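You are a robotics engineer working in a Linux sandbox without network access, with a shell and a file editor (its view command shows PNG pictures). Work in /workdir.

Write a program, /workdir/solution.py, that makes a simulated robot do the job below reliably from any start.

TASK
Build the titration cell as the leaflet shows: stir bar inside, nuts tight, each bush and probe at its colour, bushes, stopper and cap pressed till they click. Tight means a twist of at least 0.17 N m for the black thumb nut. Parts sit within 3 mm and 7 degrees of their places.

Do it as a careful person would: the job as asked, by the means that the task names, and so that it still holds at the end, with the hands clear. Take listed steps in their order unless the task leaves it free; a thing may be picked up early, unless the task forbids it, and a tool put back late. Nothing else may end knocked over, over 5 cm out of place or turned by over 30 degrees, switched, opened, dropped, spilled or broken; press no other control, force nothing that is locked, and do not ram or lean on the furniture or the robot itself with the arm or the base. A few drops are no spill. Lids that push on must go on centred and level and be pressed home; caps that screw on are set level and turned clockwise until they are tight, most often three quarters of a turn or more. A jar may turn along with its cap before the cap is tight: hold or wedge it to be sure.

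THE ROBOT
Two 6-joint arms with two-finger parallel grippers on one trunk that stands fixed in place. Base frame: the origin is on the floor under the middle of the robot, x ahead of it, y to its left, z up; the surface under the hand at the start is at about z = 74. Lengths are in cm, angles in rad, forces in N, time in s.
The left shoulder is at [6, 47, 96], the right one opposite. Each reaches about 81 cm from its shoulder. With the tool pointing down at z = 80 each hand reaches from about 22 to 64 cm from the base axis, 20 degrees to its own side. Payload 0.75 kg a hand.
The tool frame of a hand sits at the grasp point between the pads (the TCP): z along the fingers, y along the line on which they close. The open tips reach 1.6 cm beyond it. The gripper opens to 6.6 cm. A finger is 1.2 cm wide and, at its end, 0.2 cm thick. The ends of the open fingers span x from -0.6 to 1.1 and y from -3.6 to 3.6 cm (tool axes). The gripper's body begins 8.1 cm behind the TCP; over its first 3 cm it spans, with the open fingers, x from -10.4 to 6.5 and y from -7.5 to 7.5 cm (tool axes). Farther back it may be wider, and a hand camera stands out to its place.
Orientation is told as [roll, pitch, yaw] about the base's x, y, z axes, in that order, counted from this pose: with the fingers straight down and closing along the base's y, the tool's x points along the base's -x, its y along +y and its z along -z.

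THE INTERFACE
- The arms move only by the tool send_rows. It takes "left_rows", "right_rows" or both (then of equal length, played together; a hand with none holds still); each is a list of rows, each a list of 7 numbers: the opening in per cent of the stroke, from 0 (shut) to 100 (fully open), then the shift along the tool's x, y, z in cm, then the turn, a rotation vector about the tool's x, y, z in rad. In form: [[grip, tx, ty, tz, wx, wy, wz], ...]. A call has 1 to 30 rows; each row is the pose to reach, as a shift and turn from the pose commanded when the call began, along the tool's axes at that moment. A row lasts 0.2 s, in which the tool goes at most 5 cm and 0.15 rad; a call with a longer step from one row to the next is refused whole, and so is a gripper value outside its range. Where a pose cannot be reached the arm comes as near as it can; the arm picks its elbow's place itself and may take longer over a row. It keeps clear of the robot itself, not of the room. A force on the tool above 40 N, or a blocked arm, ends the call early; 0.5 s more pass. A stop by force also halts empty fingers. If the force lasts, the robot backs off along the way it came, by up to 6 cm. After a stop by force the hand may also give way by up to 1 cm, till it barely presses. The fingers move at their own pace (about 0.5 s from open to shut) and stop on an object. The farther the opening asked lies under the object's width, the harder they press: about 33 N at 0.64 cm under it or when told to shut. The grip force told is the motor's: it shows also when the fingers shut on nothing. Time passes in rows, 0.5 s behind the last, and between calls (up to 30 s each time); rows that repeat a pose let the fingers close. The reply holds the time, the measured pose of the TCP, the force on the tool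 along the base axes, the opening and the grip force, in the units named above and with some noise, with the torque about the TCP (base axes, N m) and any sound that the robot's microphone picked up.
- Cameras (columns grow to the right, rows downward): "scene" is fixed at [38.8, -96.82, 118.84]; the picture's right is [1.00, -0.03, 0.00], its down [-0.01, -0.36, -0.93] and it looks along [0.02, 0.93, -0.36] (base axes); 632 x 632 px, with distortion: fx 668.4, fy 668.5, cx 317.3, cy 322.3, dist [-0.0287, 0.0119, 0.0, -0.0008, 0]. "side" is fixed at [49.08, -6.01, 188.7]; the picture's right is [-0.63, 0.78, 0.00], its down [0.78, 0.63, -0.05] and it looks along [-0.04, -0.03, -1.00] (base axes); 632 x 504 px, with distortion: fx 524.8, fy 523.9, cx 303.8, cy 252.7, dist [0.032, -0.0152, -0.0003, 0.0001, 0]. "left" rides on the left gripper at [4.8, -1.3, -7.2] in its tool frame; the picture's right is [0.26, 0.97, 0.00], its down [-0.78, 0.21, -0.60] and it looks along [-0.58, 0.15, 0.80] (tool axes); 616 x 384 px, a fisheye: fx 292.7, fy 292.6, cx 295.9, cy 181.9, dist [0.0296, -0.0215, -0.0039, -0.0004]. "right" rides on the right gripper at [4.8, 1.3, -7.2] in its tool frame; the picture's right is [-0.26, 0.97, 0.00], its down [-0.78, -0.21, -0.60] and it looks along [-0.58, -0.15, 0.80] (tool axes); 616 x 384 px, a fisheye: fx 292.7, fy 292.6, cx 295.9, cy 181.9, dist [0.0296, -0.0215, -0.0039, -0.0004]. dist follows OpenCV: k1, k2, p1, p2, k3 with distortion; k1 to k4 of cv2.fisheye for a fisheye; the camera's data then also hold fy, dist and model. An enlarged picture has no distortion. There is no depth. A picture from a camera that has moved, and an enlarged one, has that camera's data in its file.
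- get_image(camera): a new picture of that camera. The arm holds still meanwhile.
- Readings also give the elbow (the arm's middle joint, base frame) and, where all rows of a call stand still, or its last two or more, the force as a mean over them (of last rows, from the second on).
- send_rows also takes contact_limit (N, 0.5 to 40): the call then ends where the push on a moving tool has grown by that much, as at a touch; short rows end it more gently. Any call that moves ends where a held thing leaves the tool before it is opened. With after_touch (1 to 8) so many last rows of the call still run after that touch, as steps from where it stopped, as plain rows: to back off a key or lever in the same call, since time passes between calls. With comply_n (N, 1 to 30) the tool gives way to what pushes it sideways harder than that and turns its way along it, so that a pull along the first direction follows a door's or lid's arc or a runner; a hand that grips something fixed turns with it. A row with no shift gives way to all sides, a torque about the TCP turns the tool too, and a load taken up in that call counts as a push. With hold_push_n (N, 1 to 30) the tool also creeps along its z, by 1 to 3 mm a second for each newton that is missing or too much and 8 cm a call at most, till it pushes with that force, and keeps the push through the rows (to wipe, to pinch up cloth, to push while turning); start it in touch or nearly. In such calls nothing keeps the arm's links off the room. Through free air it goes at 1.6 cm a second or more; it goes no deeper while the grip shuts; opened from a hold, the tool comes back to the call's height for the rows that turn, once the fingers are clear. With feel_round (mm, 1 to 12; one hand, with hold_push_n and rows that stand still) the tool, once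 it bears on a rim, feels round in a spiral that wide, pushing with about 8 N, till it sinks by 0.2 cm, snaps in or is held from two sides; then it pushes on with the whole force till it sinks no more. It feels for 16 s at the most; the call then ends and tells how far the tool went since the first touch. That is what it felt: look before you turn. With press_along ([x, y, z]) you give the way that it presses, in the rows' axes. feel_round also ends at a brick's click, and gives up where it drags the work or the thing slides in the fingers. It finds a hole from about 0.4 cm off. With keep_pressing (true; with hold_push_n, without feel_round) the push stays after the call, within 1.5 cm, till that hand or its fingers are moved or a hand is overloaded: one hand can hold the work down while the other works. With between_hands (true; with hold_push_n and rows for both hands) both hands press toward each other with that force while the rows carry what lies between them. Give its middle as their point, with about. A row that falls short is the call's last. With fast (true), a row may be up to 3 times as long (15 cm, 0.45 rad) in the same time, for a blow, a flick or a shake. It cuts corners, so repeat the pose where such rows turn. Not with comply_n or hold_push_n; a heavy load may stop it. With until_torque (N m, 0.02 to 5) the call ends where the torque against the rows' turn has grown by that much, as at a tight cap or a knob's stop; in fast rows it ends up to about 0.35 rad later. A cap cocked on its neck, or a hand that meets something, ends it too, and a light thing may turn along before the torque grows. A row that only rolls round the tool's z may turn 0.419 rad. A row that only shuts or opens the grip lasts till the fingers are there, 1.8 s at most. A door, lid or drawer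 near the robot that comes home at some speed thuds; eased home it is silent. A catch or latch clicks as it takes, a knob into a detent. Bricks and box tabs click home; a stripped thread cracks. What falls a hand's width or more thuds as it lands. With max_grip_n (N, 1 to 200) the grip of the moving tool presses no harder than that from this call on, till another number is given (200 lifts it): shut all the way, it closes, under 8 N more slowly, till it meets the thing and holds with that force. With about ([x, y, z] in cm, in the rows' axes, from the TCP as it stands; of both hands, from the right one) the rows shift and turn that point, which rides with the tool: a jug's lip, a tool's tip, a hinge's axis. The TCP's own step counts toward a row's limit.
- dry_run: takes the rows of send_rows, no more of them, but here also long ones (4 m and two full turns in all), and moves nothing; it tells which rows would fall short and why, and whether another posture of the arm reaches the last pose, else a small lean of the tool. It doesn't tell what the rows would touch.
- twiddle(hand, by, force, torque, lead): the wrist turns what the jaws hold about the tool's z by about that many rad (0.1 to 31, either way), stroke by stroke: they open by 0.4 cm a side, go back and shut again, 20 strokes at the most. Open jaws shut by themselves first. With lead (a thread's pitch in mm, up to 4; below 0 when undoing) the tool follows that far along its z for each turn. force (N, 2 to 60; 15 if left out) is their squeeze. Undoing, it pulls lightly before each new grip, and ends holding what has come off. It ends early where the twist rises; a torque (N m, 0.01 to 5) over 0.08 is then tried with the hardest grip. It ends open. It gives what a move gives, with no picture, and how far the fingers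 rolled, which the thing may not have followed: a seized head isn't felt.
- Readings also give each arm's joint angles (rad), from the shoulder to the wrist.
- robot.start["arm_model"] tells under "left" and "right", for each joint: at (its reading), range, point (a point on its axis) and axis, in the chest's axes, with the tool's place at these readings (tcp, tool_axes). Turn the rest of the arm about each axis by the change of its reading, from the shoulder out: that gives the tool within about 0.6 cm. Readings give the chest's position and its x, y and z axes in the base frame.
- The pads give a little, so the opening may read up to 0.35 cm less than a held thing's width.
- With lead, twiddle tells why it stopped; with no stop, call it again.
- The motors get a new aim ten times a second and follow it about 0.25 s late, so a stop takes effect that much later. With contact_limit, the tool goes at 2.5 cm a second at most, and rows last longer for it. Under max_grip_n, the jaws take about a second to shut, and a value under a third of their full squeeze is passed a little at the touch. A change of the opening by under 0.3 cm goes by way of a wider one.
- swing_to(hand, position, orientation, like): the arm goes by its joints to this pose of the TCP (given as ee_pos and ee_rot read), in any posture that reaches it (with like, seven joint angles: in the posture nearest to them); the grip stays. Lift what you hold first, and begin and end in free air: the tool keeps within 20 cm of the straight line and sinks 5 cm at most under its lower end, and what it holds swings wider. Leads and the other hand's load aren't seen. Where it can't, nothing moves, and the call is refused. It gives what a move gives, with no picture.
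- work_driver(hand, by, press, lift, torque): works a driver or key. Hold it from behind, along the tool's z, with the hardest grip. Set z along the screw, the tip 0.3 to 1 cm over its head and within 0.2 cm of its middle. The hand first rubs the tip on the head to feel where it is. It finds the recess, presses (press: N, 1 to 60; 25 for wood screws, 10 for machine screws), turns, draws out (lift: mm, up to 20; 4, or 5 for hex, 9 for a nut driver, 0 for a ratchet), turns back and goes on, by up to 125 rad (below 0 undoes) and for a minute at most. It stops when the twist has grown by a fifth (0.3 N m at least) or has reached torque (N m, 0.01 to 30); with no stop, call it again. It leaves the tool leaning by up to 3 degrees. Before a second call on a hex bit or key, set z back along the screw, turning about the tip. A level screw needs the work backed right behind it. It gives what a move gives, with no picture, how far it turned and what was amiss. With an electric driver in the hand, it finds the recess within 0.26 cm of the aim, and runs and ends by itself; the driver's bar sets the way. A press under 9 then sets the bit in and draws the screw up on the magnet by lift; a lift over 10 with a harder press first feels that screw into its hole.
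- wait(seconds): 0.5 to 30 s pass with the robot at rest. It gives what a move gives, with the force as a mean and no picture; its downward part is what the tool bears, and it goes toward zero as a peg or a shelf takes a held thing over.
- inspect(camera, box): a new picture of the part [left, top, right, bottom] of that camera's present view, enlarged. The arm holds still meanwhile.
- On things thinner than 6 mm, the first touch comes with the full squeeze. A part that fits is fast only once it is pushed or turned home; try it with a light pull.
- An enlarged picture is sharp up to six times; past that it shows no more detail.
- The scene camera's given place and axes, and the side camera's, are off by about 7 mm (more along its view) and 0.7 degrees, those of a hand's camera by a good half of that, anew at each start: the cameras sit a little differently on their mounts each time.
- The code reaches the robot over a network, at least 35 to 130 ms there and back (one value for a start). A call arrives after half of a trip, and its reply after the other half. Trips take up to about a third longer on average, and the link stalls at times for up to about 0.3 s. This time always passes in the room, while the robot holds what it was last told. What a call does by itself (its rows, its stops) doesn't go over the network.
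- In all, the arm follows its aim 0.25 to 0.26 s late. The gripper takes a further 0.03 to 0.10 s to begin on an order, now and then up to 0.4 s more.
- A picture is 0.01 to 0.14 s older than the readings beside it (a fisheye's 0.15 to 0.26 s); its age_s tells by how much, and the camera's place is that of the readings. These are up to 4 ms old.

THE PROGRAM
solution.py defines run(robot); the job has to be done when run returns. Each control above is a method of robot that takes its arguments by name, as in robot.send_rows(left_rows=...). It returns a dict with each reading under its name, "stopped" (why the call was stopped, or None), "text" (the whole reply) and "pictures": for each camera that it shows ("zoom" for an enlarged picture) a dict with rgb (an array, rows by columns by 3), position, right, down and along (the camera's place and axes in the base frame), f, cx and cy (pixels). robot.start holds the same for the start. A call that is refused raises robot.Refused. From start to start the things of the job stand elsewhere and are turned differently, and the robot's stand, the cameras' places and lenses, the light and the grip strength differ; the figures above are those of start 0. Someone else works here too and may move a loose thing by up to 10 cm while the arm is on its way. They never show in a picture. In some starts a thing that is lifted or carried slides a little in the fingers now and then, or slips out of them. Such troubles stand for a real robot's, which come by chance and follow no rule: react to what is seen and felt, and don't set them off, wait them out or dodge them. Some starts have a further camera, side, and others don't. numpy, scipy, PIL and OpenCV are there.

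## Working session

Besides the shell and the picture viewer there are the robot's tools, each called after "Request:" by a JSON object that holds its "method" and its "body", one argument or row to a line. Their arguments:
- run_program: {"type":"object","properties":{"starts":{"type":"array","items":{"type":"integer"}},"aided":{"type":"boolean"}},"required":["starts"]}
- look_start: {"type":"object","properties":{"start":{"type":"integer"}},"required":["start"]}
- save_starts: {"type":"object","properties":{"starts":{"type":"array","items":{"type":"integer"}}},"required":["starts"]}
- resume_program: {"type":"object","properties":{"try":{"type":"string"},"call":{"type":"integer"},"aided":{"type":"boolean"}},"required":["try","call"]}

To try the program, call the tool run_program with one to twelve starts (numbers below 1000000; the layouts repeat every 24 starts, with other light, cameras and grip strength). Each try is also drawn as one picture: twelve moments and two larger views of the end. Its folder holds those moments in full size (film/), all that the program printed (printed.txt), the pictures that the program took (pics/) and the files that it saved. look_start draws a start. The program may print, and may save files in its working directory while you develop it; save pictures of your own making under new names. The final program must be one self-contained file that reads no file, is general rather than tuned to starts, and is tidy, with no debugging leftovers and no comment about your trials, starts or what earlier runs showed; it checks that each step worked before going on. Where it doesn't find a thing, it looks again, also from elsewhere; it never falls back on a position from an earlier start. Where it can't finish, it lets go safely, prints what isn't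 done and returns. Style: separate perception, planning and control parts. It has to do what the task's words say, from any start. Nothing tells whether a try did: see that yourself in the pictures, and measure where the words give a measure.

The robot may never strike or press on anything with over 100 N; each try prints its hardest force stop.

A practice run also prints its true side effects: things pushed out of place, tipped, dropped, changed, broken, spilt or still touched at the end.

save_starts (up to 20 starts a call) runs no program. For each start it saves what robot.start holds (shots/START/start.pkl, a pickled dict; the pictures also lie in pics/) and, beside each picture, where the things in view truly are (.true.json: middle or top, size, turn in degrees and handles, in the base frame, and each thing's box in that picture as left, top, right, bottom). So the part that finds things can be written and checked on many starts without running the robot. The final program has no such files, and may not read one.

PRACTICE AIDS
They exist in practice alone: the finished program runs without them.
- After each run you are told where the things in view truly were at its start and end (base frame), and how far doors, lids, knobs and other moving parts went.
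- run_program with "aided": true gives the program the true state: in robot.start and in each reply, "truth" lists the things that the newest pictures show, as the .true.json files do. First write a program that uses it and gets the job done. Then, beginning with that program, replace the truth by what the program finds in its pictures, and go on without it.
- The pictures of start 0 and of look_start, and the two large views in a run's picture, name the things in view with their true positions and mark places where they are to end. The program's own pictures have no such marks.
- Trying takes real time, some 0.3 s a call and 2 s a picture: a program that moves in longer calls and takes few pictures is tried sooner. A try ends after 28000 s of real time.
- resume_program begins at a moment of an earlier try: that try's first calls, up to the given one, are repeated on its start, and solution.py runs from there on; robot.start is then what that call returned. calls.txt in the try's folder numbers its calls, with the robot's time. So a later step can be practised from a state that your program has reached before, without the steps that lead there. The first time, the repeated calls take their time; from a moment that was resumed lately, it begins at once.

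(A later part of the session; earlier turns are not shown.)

Request:
{"method": "run_program", "body": {
  "starts": [264,266,267,268,269,271,274,277,278,280,282,285],
  "aided": true
}}

```text
start 264: the program ran to its end; ended at 1449 s after 926 calls; force stops 0; side effects: none; picture: runs/055_start264/film.png
truly, at the start (base frame, cm): long stir bar middle [27.4, 15.9, 74.5], turned 41.0 degrees; cell lid middle [54.6, 26.5, 75.5], turned -7.0 degrees; blue electrode middle [53.4, -27.3, 79.8], turned -107.0 degrees; yellow temperature probe middle [49.4, -23.4, 79.4], turned -107.0 degrees; red dosing tip middle [47.9, -28.2, 79.6], turned -107.0 degrees; green gas frit middle [54.9, -22.5, 79.4], turned -107.0 degrees; orange drying tube middle [51.9, -32.1, 81.3], turned -107.0 degrees; black thumb nut middle [34.1, 28.2, 74.7], turned -102.0 degrees; black thumb nut middle [31.6, 21.1, 74.7], turned 143.0 degrees; blue port bush middle [36.2, 17.4, 75.1], turned -122.0 degrees; yellow port bush middle [49.1, 15.7, 75.1], turned -141.0 degrees; red port bush middle [46.8, -13.2, 75.1], turned 161.0 degrees; green port bush middle [59.0, -39.7, 75.1], turned -51.0 degrees; orange port bush middle [33.2, 4.5, 75.1], turned -75.0 degrees; orange drying tube cap middle [39.1, -24.1, 74.6], turned 71.0 degrees; purple stopper middle [37.3, -9.4, 75.5], turned 72.0 degrees
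truly, at the end (base frame, cm): long stir bar middle [47.9, -0.1, 78.3], turned 91.0 degrees; cell lid middle [48.0, 0.0, 85.5], turned -90.0 degrees; blue electrode middle [53.4, -27.3, 79.8], turned -107.0 degrees; yellow temperature probe middle [49.4, -23.4, 79.4], turned -107.0 degrees; red dosing tip middle [47.9, -28.2, 79.6], turned -107.0 degrees; green gas frit middle [54.9, -22.5, 79.4], turned -107.0 degrees; orange drying tube middle [51.9, -32.1, 81.3], turned -107.0 degrees; black thumb nut middle [49.4, 7.8, 85.7], turned 20.0 degrees; black thumb nut middle [49.4, -7.8, 85.7], turned 168.0 degrees; blue port bush middle [51.3, 0.0, 85.1], turned -107.0 degrees; yellow port bush middle [49.0, -3.2, 85.1], turned -124.0 degrees; red port bush middle [45.3, -2.0, 85.1], turned 177.0 degrees; green port bush middle [45.3, 1.9, 85.1], turned -81.0 degrees; orange port bush middle [49.0, 3.1, 85.1], turned -61.0 degrees; orange drying tube cap middle [39.1, -24.1, 74.6], turned 71.0 degrees; purple stopper middle [36.9, -14.6, 75.5], turned -82.0 degrees
Giving up: the stopper is nowhere to be seen
Not done: the stopper is not in place
Not done: the blue probe is not in place
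Not done: the yellow probe is not in place
Not done: the green probe is not in place
Not done: the red probe is not in place
Not done: the orange probe is not in place
Not done: the cap is not in place
end 923 t=2513 12:25:58

start 266: the program ran to its end; ended at 1581 s after 1037 calls; force stops 0; side effects: none; picture: runs/055_start266/film.png
truly, at the start (base frame, cm): long stir bar middle [41.6, -7.5, 74.5], turned -49.0 degrees; cell lid middle [63.1, 16.3, 75.5], turned 89.0 degrees; blue electrode middle [63.1, -24.2, 79.8], turned -122.0 degrees; yellow temperature probe middle [60.2, -19.5, 79.4], turned -122.0 degrees; red dosing tip middle [57.5, -23.7, 79.6], turned -122.0 degrees; green gas frit middle [65.7, -20.0, 79.4], turned -122.0 degrees; orange drying tube middle [60.5, -28.5, 81.3], turned -122.0 degrees; black thumb nut middle [34.4, 22.6, 74.7], turned 132.0 degrees; black thumb nut middle [38.7, 10.5, 74.7], turned 145.0 degrees; blue port bush middle [46.5, 21.1, 75.1], turned 108.0 degrees; yellow port bush middle [44.6, 10.4, 75.1], turned 136.0 degrees; red port bush middle [41.1, -16.2, 75.1], turned -6.0 degrees; green port bush middle [49.0, -24.7, 75.1], turned -84.0 degrees; orange port bush middle [39.6, 3.6, 75.1], turned 149.0 degrees; orange drying tube cap middle [46.1, -29.0, 74.6], turned 64.0 degrees; purple stopper middle [48.9, -18.4, 75.5], turned 54.0 degrees
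truly, at the end (base frame, cm): long stir bar middle [53.0, -5.1, 78.3], turned -90.0 degrees; cell lid middle [53.0, -5.1, 85.5], turned -91.0 degrees; blue electrode middle [63.1, -24.2, 79.8], turned -122.0 degrees; yellow temperature probe middle [60.2, -19.5, 79.4], turned -122.0 degrees; red dosing tip middle [57.5, -23.7, 79.6], turned -122.0 degrees; green gas frit middle [65.7, -20.0, 79.4], turned -122.0 degrees; orange drying tube middle [60.5, -28.5, 81.3], turned -122.0 degrees; black thumb nut middle [54.4, -12.8, 85.7], turned 102.0 degrees; black thumb nut middle [54.4, 2.8, 85.7], turned 135.0 degrees; blue port bush middle [56.3, -5.1, 85.1], turned 169.0 degrees; yellow port bush middle [44.6, 10.4, 75.1], turned 136.0 degrees; red port bush middle [41.1, -16.2, 75.1], turned -6.0 degrees; green port bush middle [49.8, -20.5, 75.1], turned 61.0 degrees; orange port bush middle [54.0, -1.9, 85.1], turned 149.0 degrees; orange drying tube cap middle [46.1, -29.0, 74.6], turned 64.0 degrees; purple stopper middle [48.9, -18.4, 75.5], turned 54.0 degrees
Giving up: the green bush is nowhere to be seen
Not done: the green bush is not in place
Not done: the red bush is not in place
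Not done: the yellow bush is not in place
Not done: the stopper is not in place
Not done: the blue probe is not in place
Not done: the yellow probe is not in place
Not done: the green probe is not in place
Not done: the red probe is not in place
Not done: the orange probe is not in place
Not done: the cap is not in place
end 989 t=2553 12:27:05

start 267: the program ran to its end; ended at 1528 s after 998 calls; force stops 0; side effects: none; picture: runs/055_start267/film.png
truly, at the start (base frame, cm): long stir bar middle [35.5, 12.1, 74.5], turned -63.0 degrees; cell lid middle [58.5, 22.4, 75.5], turned 88.0 degrees; blue electrode middle [58.5, -29.5, 79.8], turned -104.0 degrees; yellow temperature probe middle [54.2, -25.8, 79.4], turned -104.0 degrees; red dosing tip middle [53.0, -30.7, 79.6], turned -104.0 degrees; green gas frit middle [59.7, -24.6, 79.4], turned -104.0 degrees; orange drying tube middle [57.3, -34.3, 81.3], turned -104.0 degrees; black thumb nut middle [31.1, 26.9, 74.7], turned -28.0 degrees; black thumb nut middle [42.7, 14.3, 74.7], turned 5.0 degrees; blue port bush middle [27.9, 19.8, 75.1], turned 143.0 degrees; yellow port bush middle [40.8, 22.0, 75.1], turned -114.0 degrees; red port bush middle [50.2, -17.6, 75.1], turned -95.0 degrees; green port bush middle [45.0, -24.6, 75.1], turned -111.0 degrees; orange port bush middle [44.2, 8.3, 75.1], turned -143.0 degrees; orange drying tube cap middle [40.4, -39.4, 74.6], turned 82.0 degrees; purple stopper middle [35.6, -9.1, 75.5], turned -100.0 degrees
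truly, at the end (base frame, cm): long stir bar middle [48.1, -5.2, 78.3], turned -90.0 degrees; cell lid middle [48.0, -5.1, 85.5], turned -90.0 degrees; blue electrode middle [58.5, -29.5, 79.8], turned -104.0 degrees; yellow temperature probe middle [54.2, -25.8, 79.4], turned -104.0 degrees; red dosing tip middle [53.0, -30.7, 79.6], turned -104.0 degrees; green gas frit middle [59.7, -24.6, 79.4], turned -104.0 degrees; orange drying tube middle [57.3, -34.3, 81.3], turned -104.0 degrees; black thumb nut middle [49.4, -12.8, 85.7], turned -86.0 degrees; black thumb nut middle [49.4, 2.8, 85.7], turned -75.0 degrees; blue port bush middle [51.3, -5.1, 85.1], turned -141.0 degrees; yellow port bush middle [49.0, -8.2, 85.1], turned -143.0 degrees; red port bush middle [45.3, -7.0, 85.1], turned -139.0 degrees; green port bush middle [45.3, -3.1, 85.1], turned -126.0 degrees; orange port bush middle [49.0, -1.9, 85.1], turned -131.0 degrees; orange drying tube cap middle [40.4, -39.4, 74.6], turned 82.0 degrees; purple stopper middle [31.5, -8.4, 75.5], turned -102.0 degrees
Giving up: the stopper is nowhere to be seen
Not done: the stopper is not in place
Not done: the blue probe is not in place
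Not done: the yellow probe is not in place
Not done: the green probe is not in place
Not done: the red probe is not in place
Not done: the orange probe is not in place
Not done: the cap is not in place
end 993 t=2517 12:26:29

start 268: the program ran to its end; ended at 1659 s after 1056 calls; force stops 0; side effects: none; picture: runs/055_start268/film.png
truly, at the start (base frame, cm): long stir bar middle [47.0, 10.5, 74.5], turned 144.0 degrees; cell lid middle [62.3, 26.3, 75.5], turned -16.0 degrees; blue electrode middle [63.1, -29.9, 79.8], turned -60.0 degrees; yellow temperature probe middle [57.5, -30.2, 79.4], turned -60.0 degrees; red dosing tip middle [60.0, -34.6, 79.6], turned -60.0 degrees; green gas frit middle [60.6, -25.6, 79.4], turned -60.0 degrees; orange drying tube middle [65.6, -34.2, 81.3], turned -60.0 degrees; black thumb nut middle [35.9, 22.4, 74.7], turned -21.0 degrees; black thumb nut middle [35.4, 7.2, 74.7], turned 168.0 degrees; blue port bush middle [43.5, 26.5, 75.1], turned 161.0 degrees; yellow port bush middle [47.4, 21.5, 75.1], turned 14.0 degrees; red port bush middle [45.0, -19.6, 75.1], turned -62.0 degrees; green port bush middle [47.9, -33.2, 75.1], turned 172.0 degrees; orange port bush middle [41.3, 0.1, 75.1], turned -48.0 degrees; orange drying tube cap middle [47.1, -37.9, 74.6], turned -101.0 degrees; purple stopper middle [41.5, -27.6, 75.5], turned -155.0 degrees
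truly, at the end (base frame, cm): long stir bar middle [52.8, -5.2, 78.3], turned 90.0 degrees; cell lid middle [52.9, -5.1, 85.5], turned -90.0 degrees; blue electrode middle [56.3, -5.1, 85.2], turned -42.0 degrees; yellow temperature probe middle [54.0, -8.2, 84.8], turned -31.0 degrees; red dosing tip middle [50.2, -7.0, 85.0], turned -34.0 degrees; green gas frit middle [50.3, -3.1, 84.8], turned -30.0 degrees; orange drying tube middle [54.0, -1.9, 86.7], turned -36.0 degrees; black thumb nut middle [54.4, 2.8, 85.7], turned -150.0 degrees; black thumb nut middle [54.4, -12.8, 85.8], turned 112.0 degrees; blue port bush middle [56.2, -5.1, 85.1], turned 114.0 degrees; yellow port bush middle [53.9, -8.2, 85.1], turned -17.0 degrees; red port bush middle [50.3, -7.0, 85.1], turned -48.0 degrees; green port bush middle [50.3, -3.1, 85.1], turned 156.0 degrees; orange port bush middle [54.0, -1.9, 85.1], turned -30.0 degrees; orange drying tube cap middle [54.0, -1.9, 90.3], turned -73.0 degrees; purple stopper middle [52.9, -5.1, 87.1], turned -141.0 degrees
end 1056 t=2746 12:27:00

start 269: the program ran to its end; ended at 1834 s after 1221 calls; force stops 0; side effects: none; picture: runs/055_start269/film.png
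truly, at the start (base frame, cm): long stir bar middle [48.4, 20.8, 74.5], turned -42.0 degrees; cell lid middle [68.1, 23.8, 75.5], turned 7.0 degrees; blue electrode middle [63.1, -26.7, 79.8], turned -65.0 degrees; yellow temperature probe middle [57.5, -26.5, 79.4], turned -65.0 degrees; red dosing tip middle [59.6, -31.0, 79.6], turned -65.0 degrees; green gas frit middle [61.0, -22.1, 79.4], turned -65.0 degrees; orange drying tube middle [65.2, -31.2, 81.3], turned -65.0 degrees; black thumb nut middle [40.3, 23.4, 74.7], turned -102.0 degrees; black thumb nut middle [38.2, 12.8, 74.7], turned -110.0 degrees; blue port bush middle [47.7, 26.0, 75.1], turned -63.0 degrees; yellow port bush middle [55.2, 18.4, 75.1], turned -30.0 degrees; red port bush middle [50.2, -13.8, 75.1], turned -111.0 degrees; green port bush middle [49.5, -36.7, 75.1], turned 104.0 degrees; orange port bush middle [42.2, -1.7, 75.1], turned 16.0 degrees; orange drying tube cap middle [37.3, -18.8, 74.6], turned 158.0 degrees; purple stopper middle [45.9, -5.9, 75.5], turned -53.0 degrees
truly, at the end (base frame, cm): long stir bar middle [58.0, -0.1, 78.3], turned 137.0 degrees; cell lid middle [58.0, 0.0, 85.5], turned -91.0 degrees; blue electrode middle [61.3, 0.0, 85.2], turned -100.0 degrees; yellow temperature probe middle [59.0, -3.1, 84.8], turned 24.0 degrees; red dosing tip middle [55.3, -1.9, 85.0], turned -22.0 degrees; green gas frit middle [55.4, 2.0, 84.8], turned -14.0 degrees; orange drying tube middle [59.1, 3.2, 86.7], turned -35.0 degrees; black thumb nut middle [59.4, -7.8, 85.8], turned -117.0 degrees; black thumb nut middle [59.4, 7.8, 85.7], turned 164.0 degrees; blue port bush middle [61.3, 0.0, 85.1], turned -53.0 degrees; yellow port bush middle [59.0,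 -3.1, 85.1], turned -61.0 degrees; red port bush middle [55.3, -1.9, 85.1], turned -47.0 degrees; green port bush middle [55.4, 2.0, 85.1], turned 134.0 degrees; orange port bush middle [59.1, 3.2, 85.1], turned -35.0 degrees; orange drying tube cap middle [59.1, 3.2, 90.3], turned 155.0 degrees; purple stopper middle [58.0, 0.0, 87.1], turned -82.0 degrees
end 1218 t=2957 12:26:30

start 271: the program ran to its end; ended at 1561 s after 1013 calls; force stops 0; side effects: none; picture: runs/055_start271/film.png
truly, at the start (base frame, cm): long stir bar middle [33.5, -4.8, 74.5], turned -38.0 degrees; cell lid middle [58.8, 22.4, 75.5], turned -65.0 degrees; blue electrode middle [56.3, -25.3, 79.8], turned -92.0 degrees; yellow temperature probe middle [51.5, -22.6, 79.4], turned -92.0 degrees; red dosing tip middle [51.2, -27.6, 79.6], turned -92.0 degrees; green gas frit middle [56.6, -20.3, 79.4], turned -92.0 degrees; orange drying tube middle [56.1, -30.3, 81.3], turned -92.0 degrees; black thumb nut middle [38.6, 21.2, 74.7], turned 98.0 degrees; black thumb nut middle [32.0, 13.6, 74.7], turned -8.0 degrees; blue port bush middle [43.0, 30.3, 75.1], turned 19.0 degrees; yellow port bush middle [40.3, 16.6, 75.1], turned 33.0 degrees; red port bush middle [40.3, -17.1, 75.1], turned 55.0 degrees; green port bush middle [37.2, -24.6, 75.1], turned 137.0 degrees; orange port bush middle [32.8, 2.7, 75.1], turned -114.0 degrees; orange drying tube cap middle [35.8, -31.5, 74.6], turned 120.0 degrees; purple stopper middle [26.8, -14.0, 75.5], turned 135.0 degrees
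truly, at the end (base frame, cm): long stir bar middle [48.1, 0.7, 78.3], turned -85.0 degrees; cell lid middle [48.0, -0.1, 85.5], turned -90.0 degrees; blue electrode middle [51.3, -0.1, 85.2], turned -46.0 degrees; yellow temperature probe middle [49.0, -3.2, 84.8], turned -80.0 degrees; red dosing tip middle [45.3, -1.9, 85.0], turned -82.0 degrees; green gas frit middle [45.3, 1.9, 84.8], turned -69.0 degrees; orange drying tube middle [49.0, 3.0, 86.7], turned -42.0 degrees; black thumb nut middle [49.4, -7.8, 85.7], turned 78.0 degrees; black thumb nut middle [49.4, 7.8, 85.7], turned -114.0 degrees; blue port bush middle [51.3, -0.1, 85.1], turned 18.0 degrees; yellow port bush middle [49.0, -3.2, 85.1], turned 30.0 degrees; red port bush middle [45.3, -2.0, 85.1], turned 53.0 degrees; green port bush middle [45.3, 1.9, 85.1], turned 122.0 degrees; orange port bush middle [49.0, 3.1, 85.1], turned -87.0 degrees; orange drying tube cap middle [49.0, 3.0, 90.3], turned -6.0 degrees; purple stopper middle [48.0, -0.1, 87.1], turned 57.0 degrees
end 1006 t=2745 12:25:58

start 274: the program ran to its end; ended at 1631 s after 1025 calls; force stops 0; side effects: none; picture: runs/055_start274/film.png
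truly, at the start (base frame, cm): long stir bar middle [34.1, -5.4, 74.5], turned -116.0 degrees; cell lid middle [55.7, 13.0, 75.5], turned -106.0 degrees; blue electrode middle [58.9, -36.9, 79.8], turned -124.0 degrees; yellow temperature probe middle [56.1, -32.0, 79.4], turned -124.0 degrees; red dosing tip middle [53.3, -36.1, 79.6], turned -124.0 degrees; green gas frit middle [61.7, -32.7, 79.4], turned -124.0 degrees; orange drying tube middle [56.1, -41.0, 81.3], turned -124.0 degrees; black thumb nut middle [30.1, 17.5, 74.7], turned 107.0 degrees; black thumb nut middle [29.4, 1.9, 74.7], turned 130.0 degrees; blue port bush middle [44.7, 19.7, 75.1], turned 142.0 degrees; yellow port bush middle [39.4, 7.3, 75.1], turned -29.0 degrees; red port bush middle [51.8, -23.0, 75.1], turned -177.0 degrees; green port bush middle [41.1, -35.0, 75.1], turned 108.0 degrees; orange port bush middle [35.9, 3.2, 75.1], turned 22.0 degrees; orange drying tube cap middle [30.9, -44.1, 74.6], turned -111.0 degrees; purple stopper middle [32.5, -15.9, 75.5], turned -5.0 degrees
truly, at the end (base frame, cm): long stir bar middle [47.8, -10.2, 78.3], turned -90.0 degrees; cell lid middle [48.0, -10.0, 85.5], turned -90.0 degrees; blue electrode middle [51.3, -10.0, 85.2], turned -115.0 degrees; yellow temperature probe middle [49.0, -13.1, 84.8], turned -99.0 degrees; red dosing tip middle [45.3, -11.9, 85.0], turned -117.0 degrees; green gas frit middle [45.3, -8.0, 84.8], turned -69.0 degrees; orange drying tube middle [49.0, -6.9, 86.7], turned -80.0 degrees; black thumb nut middle [49.4, -17.8, 85.7], turned 33.0 degrees; black thumb nut middle [49.4, -2.2, 85.7], turned 34.0 degrees; blue port bush middle [51.3, -10.0, 85.1], turned 96.0 degrees; yellow port bush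 middle [49.0, -13.1, 85.1], turned -13.0 degrees; red port bush middle [45.3, -11.9, 85.1], turned 153.0 degrees; green port bush middle [45.3, -8.0, 85.1], turned 106.0 degrees; orange port bush middle [49.0, -6.8, 85.1], turned 14.0 degrees; orange drying tube cap middle [49.0, -6.9, 90.3], turned -65.0 degrees; purple stopper middle [48.0, -10.0, 87.1], turned -5.0 degrees
end 1022 t=2697 12:27:02

start 277: the program ran to its end; ended at 1570 s after 996 calls; force stops 0; side effects: none; picture: runs/055_start277/film.png
truly, at the start (base frame, cm): long stir bar middle [36.0, 5.3, 74.5], turned -80.0 degrees; cell lid middle [56.8, 20.3, 75.5], turned -92.0 degrees; blue electrode middle [56.2, -20.5, 79.8], turned -116.0 degrees; yellow temperature probe middle [52.8, -16.1, 79.4], turned -116.0 degrees; red dosing tip middle [50.6, -20.6, 79.6], turned -116.0 degrees; green gas frit middle [58.4, -16.1, 79.4], turned -116.0 degrees; orange drying tube middle [54.0, -25.0, 81.3], turned -116.0 degrees; black thumb nut middle [28.1, 25.7, 74.7], turned -17.0 degrees; black thumb nut middle [34.4, 16.7, 74.7], turned -52.0 degrees; blue port bush middle [39.2, 30.4, 75.1], turned 146.0 degrees; yellow port bush middle [27.7, 10.2, 75.1], turned -114.0 degrees; red port bush middle [35.8, -8.5, 75.1], turned 8.0 degrees; green port bush middle [36.8, -23.6, 75.1], turned -6.0 degrees; orange port bush middle [45.6, 19.9, 75.1], turned 62.0 degrees; orange drying tube cap middle [41.2, -31.5, 74.6], turned -34.0 degrees; purple stopper middle [27.2, -11.7, 75.5], turned 44.0 degrees
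truly, at the end (base frame, cm): long stir bar middle [48.1, 0.0, 78.3], turned -90.0 degrees; cell lid middle [47.9, 0.1, 85.5], turned -90.0 degrees; blue electrode middle [51.3, 0.1, 85.2], turned -99.0 degrees; yellow temperature probe middle [49.0, -3.1, 84.8], turned -101.0 degrees; red dosing tip middle [45.3, -1.8, 85.0], turned -94.0 degrees; green gas frit middle [45.3, 2.0, 84.8], turned -113.0 degrees; orange drying tube middle [48.9, 3.2, 86.7], turned -111.0 degrees; black thumb nut middle [49.4, -7.8, 85.8], turned -21.0 degrees; black thumb nut middle [49.4, 7.8, 85.7], turned -125.0 degrees; blue port bush middle [51.2, 0.1, 85.1], turned 147.0 degrees; yellow port bush middle [49.0, -3.1, 85.1], turned -147.0 degrees; red port bush middle [45.3, -1.9, 85.1], turned 8.0 degrees; green port bush middle [45.3, 2.0, 85.1], turned -21.0 degrees; orange port bush middle [49.0, 3.2, 85.1], turned 30.0 degrees; orange drying tube cap middle [48.9, 3.2, 90.3], turned -16.0 degrees; purple stopper middle [47.9, 0.1, 87.1], turned 104.0 degrees
end 993 t=2762 12:25:58

start 278: the program ran to its end; ended at 1642 s after 1096 calls; force stops 0; side effects: none; picture: runs/055_start278/film.png
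truly, at the start (base frame, cm): long stir bar middle [36.8, -14.2, 74.5], turned -117.0 degrees; cell lid middle [57.8, 11.0, 75.5], turned 88.0 degrees; blue electrode middle [58.2, -30.9, 79.8], turned -126.0 degrees; yellow temperature probe middle [55.6, -25.9, 79.4], turned -126.0 degrees; red dosing tip middle [52.7, -29.9, 79.6], turned -126.0 degrees; green gas frit middle [61.1, -26.8, 79.4], turned -126.0 degrees; orange drying tube middle [55.2, -34.9, 81.3], turned -126.0 degrees; black thumb nut middle [34.2, 11.0, 74.7], turned 138.0 degrees; black thumb nut middle [40.6, 5.4, 74.7], turned -147.0 degrees; blue port bush middle [41.7, 14.4, 75.1], turned -63.0 degrees; yellow port bush middle [35.7, -0.1, 75.1], turned -90.0 degrees; red port bush middle [42.0, -16.3, 75.1], turned -117.0 degrees; green port bush middle [35.5, -38.8, 75.1], turned -160.0 degrees; orange port bush middle [37.8, -8.8, 75.1], turned 36.0 degrees; orange drying tube cap middle [37.6, -48.8, 74.6], turned -130.0 degrees; purple stopper middle [33.4, -34.9, 75.5], turned -161.0 degrees
truly, at the end (base frame, cm): long stir bar middle [53.1, -10.0, 78.3], turned -90.0 degrees; cell lid middle [53.0, -9.9, 85.5], turned -90.0 degrees; blue electrode middle [56.3, -10.0, 85.2], turned -109.0 degrees; yellow temperature probe middle [54.0, -13.1, 84.8], turned -110.0 degrees; red dosing tip middle [50.3, -11.9, 85.0], turned -82.0 degrees; green gas frit middle [50.4, -8.0, 84.8], turned -94.0 degrees; orange drying tube middle [54.1, -6.8, 86.7], turned -98.0 degrees; black thumb nut middle [54.4, -17.8, 85.8], turned 110.0 degrees; black thumb nut middle [54.4, -2.2, 85.7], turned 107.0 degrees; blue port bush middle [56.3, -9.9, 85.1], turned -108.0 degrees; yellow port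 bush middle [54.0, -13.1, 85.1], turned -91.0 degrees; red port bush middle [50.3, -11.9, 85.1], turned -117.0 degrees; green port bush middle [50.3, -8.0, 85.1], turned 7.0 degrees; orange port bush middle [54.0, -6.8, 85.1], turned 4.0 degrees; orange drying tube cap middle [54.1, -6.8, 90.3], turned -89.0 degrees; purple stopper middle [53.0, -9.9, 87.1], turned -146.0 degrees
end 1093 t=2721 12:26:25

start 280: the program ran to its end; ended at 2078 s after 1432 calls; force stops 3, the hardest at 74 N; side effects: none; picture: runs/055_start280/film.png
truly, at the start (base frame, cm): long stir bar middle [38.0, 5.5, 74.5], turned -149.0 degrees; cell lid middle [58.0, 14.5, 75.5], turned -92.0 degrees; blue electrode middle [62.8, -30.6, 79.8], turned -104.0 degrees; yellow temperature probe middle [58.6, -27.0, 79.4], turned -104.0 degrees; red dosing tip middle [57.4, -31.9, 79.6], turned -104.0 degrees; green gas frit middle [64.0, -25.8, 79.4], turned -104.0 degrees; orange drying tube middle [61.6, -35.5, 81.3], turned -104.0 degrees; black thumb nut middle [47.6, 15.1, 74.7], turned 45.0 degrees; black thumb nut middle [33.8, 14.6, 74.7], turned -147.0 degrees; blue port bush middle [42.6, 11.6, 75.1], turned 66.0 degrees; yellow port bush middle [43.8, 20.4, 75.1], turned -169.0 degrees; red port bush middle [48.6, -29.1, 75.1], turned -5.0 degrees; green port bush middle [52.0, -41.1, 75.1], turned -171.0 degrees; orange port bush middle [57.0, 1.4, 75.1], turned 151.0 degrees; orange drying tube cap middle [39.1, -40.5, 74.6], turned 77.0 degrees; purple stopper middle [34.8, -9.4, 75.5], turned 7.0 degrees
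truly, at the end (base frame, cm): long stir bar middle [53.0, -10.1, 78.3], turned -90.0 degrees; cell lid middle [53.0, -9.9, 85.5], turned -90.0 degrees; blue electrode middle [56.3, -9.9, 85.2], turned -100.0 degrees; yellow temperature probe middle [54.0, -13.1, 84.8], turned -82.0 degrees; red dosing tip middle [50.3, -11.9, 85.0], turned -113.0 degrees; green gas frit middle [50.3, -8.0, 84.8], turned -81.0 degrees; orange drying tube middle [54.0, -6.8, 86.7], turned -80.0 degrees; black thumb nut middle [54.4, -2.2, 85.7], turned -116.0 degrees; black thumb nut middle [54.4, -17.8, 85.7], turned 166.0 degrees; blue port bush middle [56.3, -9.9, 85.1], turned 31.0 degrees; yellow port bush middle [54.0, -13.1, 85.1], turned 142.0 degrees; red port bush middle [50.4, -11.9, 85.1], turned 24.0 degrees; green port bush middle [50.4, -8.0, 85.1], turned -158.0 degrees; orange port bush middle [54.1, -6.8, 85.1], turned -154.0 degrees; orange drying tube cap middle [54.0, -6.8, 90.3], turned 100.0 degrees; purple stopper middle [53.0, -9.9, 87.1], turned 148.0 degrees
Not done: the stopper was not heard to click
end 1427 t=3456 12:27:04

start 282: the program ran to its end; ended at 1535 s after 953 calls; force stops 0; side effects: none; picture: runs/055_start282/film.png
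truly, at the start (base frame, cm): long stir bar middle [29.5, -7.5, 74.5], turned -95.0 degrees; cell lid middle [52.7, 19.6, 75.5], turned 17.0 degrees; blue electrode middle [50.4, -37.9, 79.8], turned -109.0 degrees; yellow temperature probe middle [46.5, -33.9, 79.4], turned -109.0 degrees; red dosing tip middle [44.9, -38.7, 79.6], turned -109.0 degrees; green gas frit middle [52.1, -33.2, 79.4], turned -109.0 degrees; orange drying tube middle [48.8, -42.7, 81.3], turned -109.0 degrees; black thumb nut middle [26.0, 13.9, 74.7], turned 164.0 degrees; black thumb nut middle [29.4, 4.8, 74.7], turned 104.0 degrees; blue port bush middle [39.5, 19.6, 75.1], turned 163.0 degrees; yellow port bush middle [43.6, 2.8, 75.1], turned 7.0 degrees; red port bush middle [42.8, -23.4, 75.1], turned 98.0 degrees; green port bush middle [30.1, -38.6, 75.1], turned 110.0 degrees; orange port bush middle [29.1, -2.3, 75.1], turned -176.0 degrees; orange drying tube cap middle [27.9, -46.9, 74.6], turned 134.0 degrees; purple stopper middle [30.7, -34.1, 75.5], turned 121.0 degrees
truly, at the end (base frame, cm): long stir bar middle [43.0, -10.1, 78.3], turned -91.0 degrees; cell lid middle [43.0, -10.0, 85.5], turned -90.0 degrees; blue electrode middle [46.3, -10.0, 85.2], turned -76.0 degrees; yellow temperature probe middle [44.0, -13.1, 84.8], turned -84.0 degrees; red dosing tip middle [40.3, -12.0, 85.0], turned -80.0 degrees; green gas frit middle [40.3, -8.1, 84.8], turned -69.0 degrees; orange drying tube middle [44.0, -6.9, 86.7], turned -65.0 degrees; black thumb nut middle [44.4, -17.8, 85.7], turned 63.0 degrees; black thumb nut middle [44.4, -2.2, 85.7], turned -21.0 degrees; blue port bush middle [46.3, -10.0, 85.1], turned 180.0 degrees; yellow port bush middle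 [44.0, -13.1, 85.1], turned 66.0 degrees; red port bush middle [40.3, -11.9, 85.1], turned 97.0 degrees; green port bush middle [40.3, -8.0, 85.1], turned 111.0 degrees; orange port bush middle [44.0, -6.9, 85.1], turned -145.0 degrees; orange drying tube cap middle [44.0, -6.9, 90.3], turned -60.0 degrees; purple stopper middle [43.0, -10.0, 87.1], turned 136.0 degrees
end 953 t=2578 12:26:27

start 285: the program ran to its end; ended at 1526 s after 947 calls; force stops 0; side effects: none; picture: runs/055_start285/film.png
truly, at the start (base frame, cm): long stir bar middle [37.2, 15.0, 74.5], turned -174.0 degrees; cell lid middle [56.8, 22.6, 75.5], turned 69.0 degrees; blue electrode middle [54.7, -25.8, 79.8], turned -100.0 degrees; yellow temperature probe middle [50.3, -22.4, 79.4], turned -100.0 degrees; red dosing tip middle [49.3, -27.3, 79.6], turned -100.0 degrees; green gas frit middle [55.6, -20.8, 79.4], turned -100.0 degrees; orange drying tube middle [53.8, -30.7, 81.3], turned -100.0 degrees; black thumb nut middle [34.6, 28.2, 74.7], turned 12.0 degrees; black thumb nut middle [34.2, 21.3, 74.7], turned -50.0 degrees; blue port bush middle [45.5, 26.1, 75.1], turned -146.0 degrees; yellow port bush middle [40.4, 27.5, 75.1], turned 149.0 degrees; red port bush middle [34.7, -9.6, 75.1], turned 123.0 degrees; green port bush middle [30.7, -29.1, 75.1], turned 132.0 degrees; orange port bush middle [42.7, 19.7, 75.1], turned 113.0 degrees; orange drying tube cap middle [39.3, -20.7, 74.6], turned 135.0 degrees; purple stopper middle [34.8, -4.4, 75.5], turned -138.0 degrees
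truly, at the end (base frame, cm): long stir bar middle [48.1, 0.1, 78.3], turned -90.0 degrees; cell lid middle [47.9, 0.0, 85.5], turned -90.0 degrees; blue electrode middle [51.2, 0.0, 85.2], turned -82.0 degrees; yellow temperature probe middle [48.9, -3.1, 84.8], turned -84.0 degrees; red dosing tip middle [45.2, -2.0, 85.0], turned -58.0 degrees; green gas frit middle [45.2, 2.0, 84.8], turned -78.0 degrees; orange drying tube middle [48.9, 3.2, 86.7], turned -51.0 degrees; black thumb nut middle [49.4, -7.8, 85.8], turned -21.0 degrees; black thumb nut middle [49.4, 7.8, 85.7], turned -166.0 degrees; blue port bush middle [51.2, 0.0, 85.1], turned -146.0 degrees; yellow port bush middle [48.9, -3.1, 85.1], turned 136.0 degrees; red port bush middle [45.2, -1.9, 85.1], turned 167.0 degrees; green port bush middle [45.2, 2.0, 85.1], turned 15.0 degrees; orange port bush middle [48.9, 3.2, 85.1], turned 81.0 degrees; orange drying tube cap middle [48.9, 3.2, 90.3], turned 139.0 degrees; purple stopper middle [47.9, 0.0, 87.1], turned -139.0 degrees
end 945 t=2653 12:25:57
```

```bash
cd /workdir && cp bak/solution_final_048.py solution.py && ls runs | tail -15 && ls src && wc -l src/* && ls bak
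```

```text
054_start276
054_start284
054_start287
055_start264
055_start266
055_start267
055_start268
055_start269
055_start271
055_start274
055_start277
055_start278
055_start280
055_start282
055_start285
a_geometry.py
b_things.py
c_linkage.py
d_vision.py
e_perception.py
f_planning.py
g_control.py
h_job.py
   344 src/a_geometry.py
   282 src/b_things.py
   101 src/c_linkage.py
   324 src/d_vision.py
   517 src/e_perception.py
   375 src/f_planning.py
   256 src/g_control.py
   450 src/h_job.py
  2649 total
solution_final_037.py
solution_final_044.py
solution_final_048.py
src_037
src_044
src_048
src_c10a
src_c11a
src_c12a
src_c13a
src_c16a
src_c4a
src_c5a
src_c6a
src_c7a
src_c8a
src_c9a
src_c9b
```

```bash
cd /workdir && for s in 264 267 266 280; do echo "=== $s"; ls runs/055_start$s | head -60 | tr '\n' ' '; echo; cat runs/055_start$s/printed.txt | tail -30; done
```

```text
=== 264
calls.txt dbg_001.jpg dbg_002.jpg dbg_003.jpg dbg_004.jpg dbg_005.jpg dbg_006.jpg dbg_007.jpg dbg_008.jpg dbg_009.jpg dbg_010.jpg dbg_011.jpg dbg_012.jpg dbg_013.jpg dbg_014.jpg dbg_015.jpg dbg_016.jpg dbg_017.jpg dbg_018.jpg dbg_019.jpg dbg_020.jpg dbg_021.jpg dbg_022.jpg dbg_023.jpg dbg_024.jpg dbg_025.jpg dbg_026.jpg dbg_027.jpg dbg_028.jpg dbg_029.jpg dbg_030.jpg dbg_031.jpg dbg_032.jpg dbg_033.jpg dbg_034.jpg dbg_035.jpg dbg_036.jpg dev.txt explore.bin film film.png find_0088.bin find_0113.bin find_0189.bin find_0505.bin find_0528.bin find_0663.bin find_0724.bin find_0734.bin find_0743.bin find_0753.bin find_0762.bin find_0771.bin find_0780.bin find_0792.bin find_0801.bin find_0813.bin find_0822.bin find_0831.bin find_0840.bin 
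Giving up: the stopper is nowhere to be seen
Not done: the stopper is not in place
Not done: the blue probe is not in place
Not done: the yellow probe is not in place
Not done: the green probe is not in place
Not done: the red probe is not in place
Not done: the orange probe is not in place
Not done: the cap is not in place
end 923 t=2513 12:25:58
=== 267
calls.txt dbg_001.jpg dbg_002.jpg dbg_003.jpg dbg_004.jpg dbg_005.jpg dbg_006.jpg dbg_007.jpg dbg_008.jpg dbg_009.jpg dbg_010.jpg dbg_011.jpg dbg_012.jpg dbg_013.jpg dbg_014.jpg dbg_015.jpg dbg_016.jpg dbg_017.jpg dbg_018.jpg dbg_019.jpg dbg_020.jpg dbg_021.jpg dbg_022.jpg dbg_023.jpg dbg_024.jpg dbg_025.jpg dbg_026.jpg dbg_027.jpg dbg_028.jpg dbg_029.jpg dbg_030.jpg dbg_031.jpg dbg_032.jpg dbg_033.jpg dbg_034.jpg dbg_035.jpg dbg_036.jpg dbg_037.jpg dbg_038.jpg dbg_039.jpg dev.txt explore.bin film film.png find_0082.bin find_0125.bin find_0151.bin find_0222.bin find_0562.bin find_0662.bin find_0738.bin find_0748.bin find_0757.bin find_0766.bin find_0778.bin find_0789.bin find_0800.bin find_0812.bin find_0821.bin find_0830.bin 
Giving up: the stopper is nowhere to be seen
Not done: the stopper is not in place
Not done: the blue probe is not in place
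Not done: the yellow probe is not in place
Not done: the green probe is not in place
Not done: the red probe is not in place
Not done: the orange probe is not in place
Not done: the cap is not in place
end 993 t=2517 12:26:29
=== 266
calls.txt dbg_001.jpg dbg_002.jpg dbg_003.jpg dbg_004.jpg dbg_005.jpg dbg_006.jpg dbg_007.jpg dbg_008.jpg dbg_009.jpg dbg_010.jpg dbg_011.jpg dbg_012.jpg dbg_013.jpg dbg_014.jpg dbg_015.jpg dbg_016.jpg dbg_017.jpg dbg_018.jpg dbg_019.jpg dbg_020.jpg dbg_021.jpg dbg_022.jpg dbg_023.jpg dbg_024.jpg dbg_025.jpg dbg_026.jpg dbg_027.jpg dbg_028.jpg dbg_029.jpg dev.txt explore.bin film film.png find_0106.bin find_0132.bin find_0225.bin find_0253.bin find_0653.bin find_0740.bin find_0750.bin find_0760.bin find_0769.bin find_0778.bin find_0787.bin find_0799.bin find_0808.bin find_0820.bin find_0829.bin find_0838.bin find_0847.bin find_0858.bin find_0867.bin find_0879.bin find_0888.bin find_0897.bin find_0906.bin find_0917.bin find_0926.bin find_0938.bin 
Giving up: the green bush is nowhere to be seen
Not done: the green bush is not in place
Not done: the red bush is not in place
Not done: the yellow bush is not in place
Not done: the stopper is not in place
Not done: the blue probe is not in place
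Not done: the yellow probe is not in place
Not done: the green probe is not in place
Not done: the red probe is not in place
Not done: the orange probe is not in place
Not done: the cap is not in place
end 989 t=2553 12:27:05
=== 280
calls.txt dbg_001.jpg dbg_002.jpg dbg_003.jpg dbg_004.jpg dbg_005.jpg dbg_006.jpg dbg_007.jpg dbg_008.jpg dbg_009.jpg dbg_010.jpg dbg_011.jpg dbg_012.jpg dbg_013.jpg dbg_014.jpg dbg_015.jpg dbg_016.jpg dbg_017.jpg dbg_018.jpg dbg_019.jpg dbg_020.jpg dbg_021.jpg dbg_022.jpg dbg_023.jpg dbg_024.jpg dbg_025.jpg dbg_026.jpg dbg_027.jpg dbg_028.jpg dbg_029.jpg dbg_030.jpg dbg_031.jpg dbg_032.jpg dbg_033.jpg dbg_034.jpg dbg_035.jpg dbg_036.jpg dbg_037.jpg dbg_038.jpg dbg_039.jpg dbg_040.jpg dbg_041.jpg dbg_042.jpg dbg_043.jpg dbg_044.jpg dbg_045.jpg dbg_046.jpg dbg_047.jpg dbg_048.jpg dbg_049.jpg dbg_050.jpg dbg_051.jpg dbg_052.jpg dbg_053.jpg dbg_054.jpg dbg_055.jpg dbg_056.jpg dbg_057.jpg dbg_058.jpg dbg_059.jpg 
Not done: the stopper was not heard to click
end 1427 t=3456 12:27:04
```

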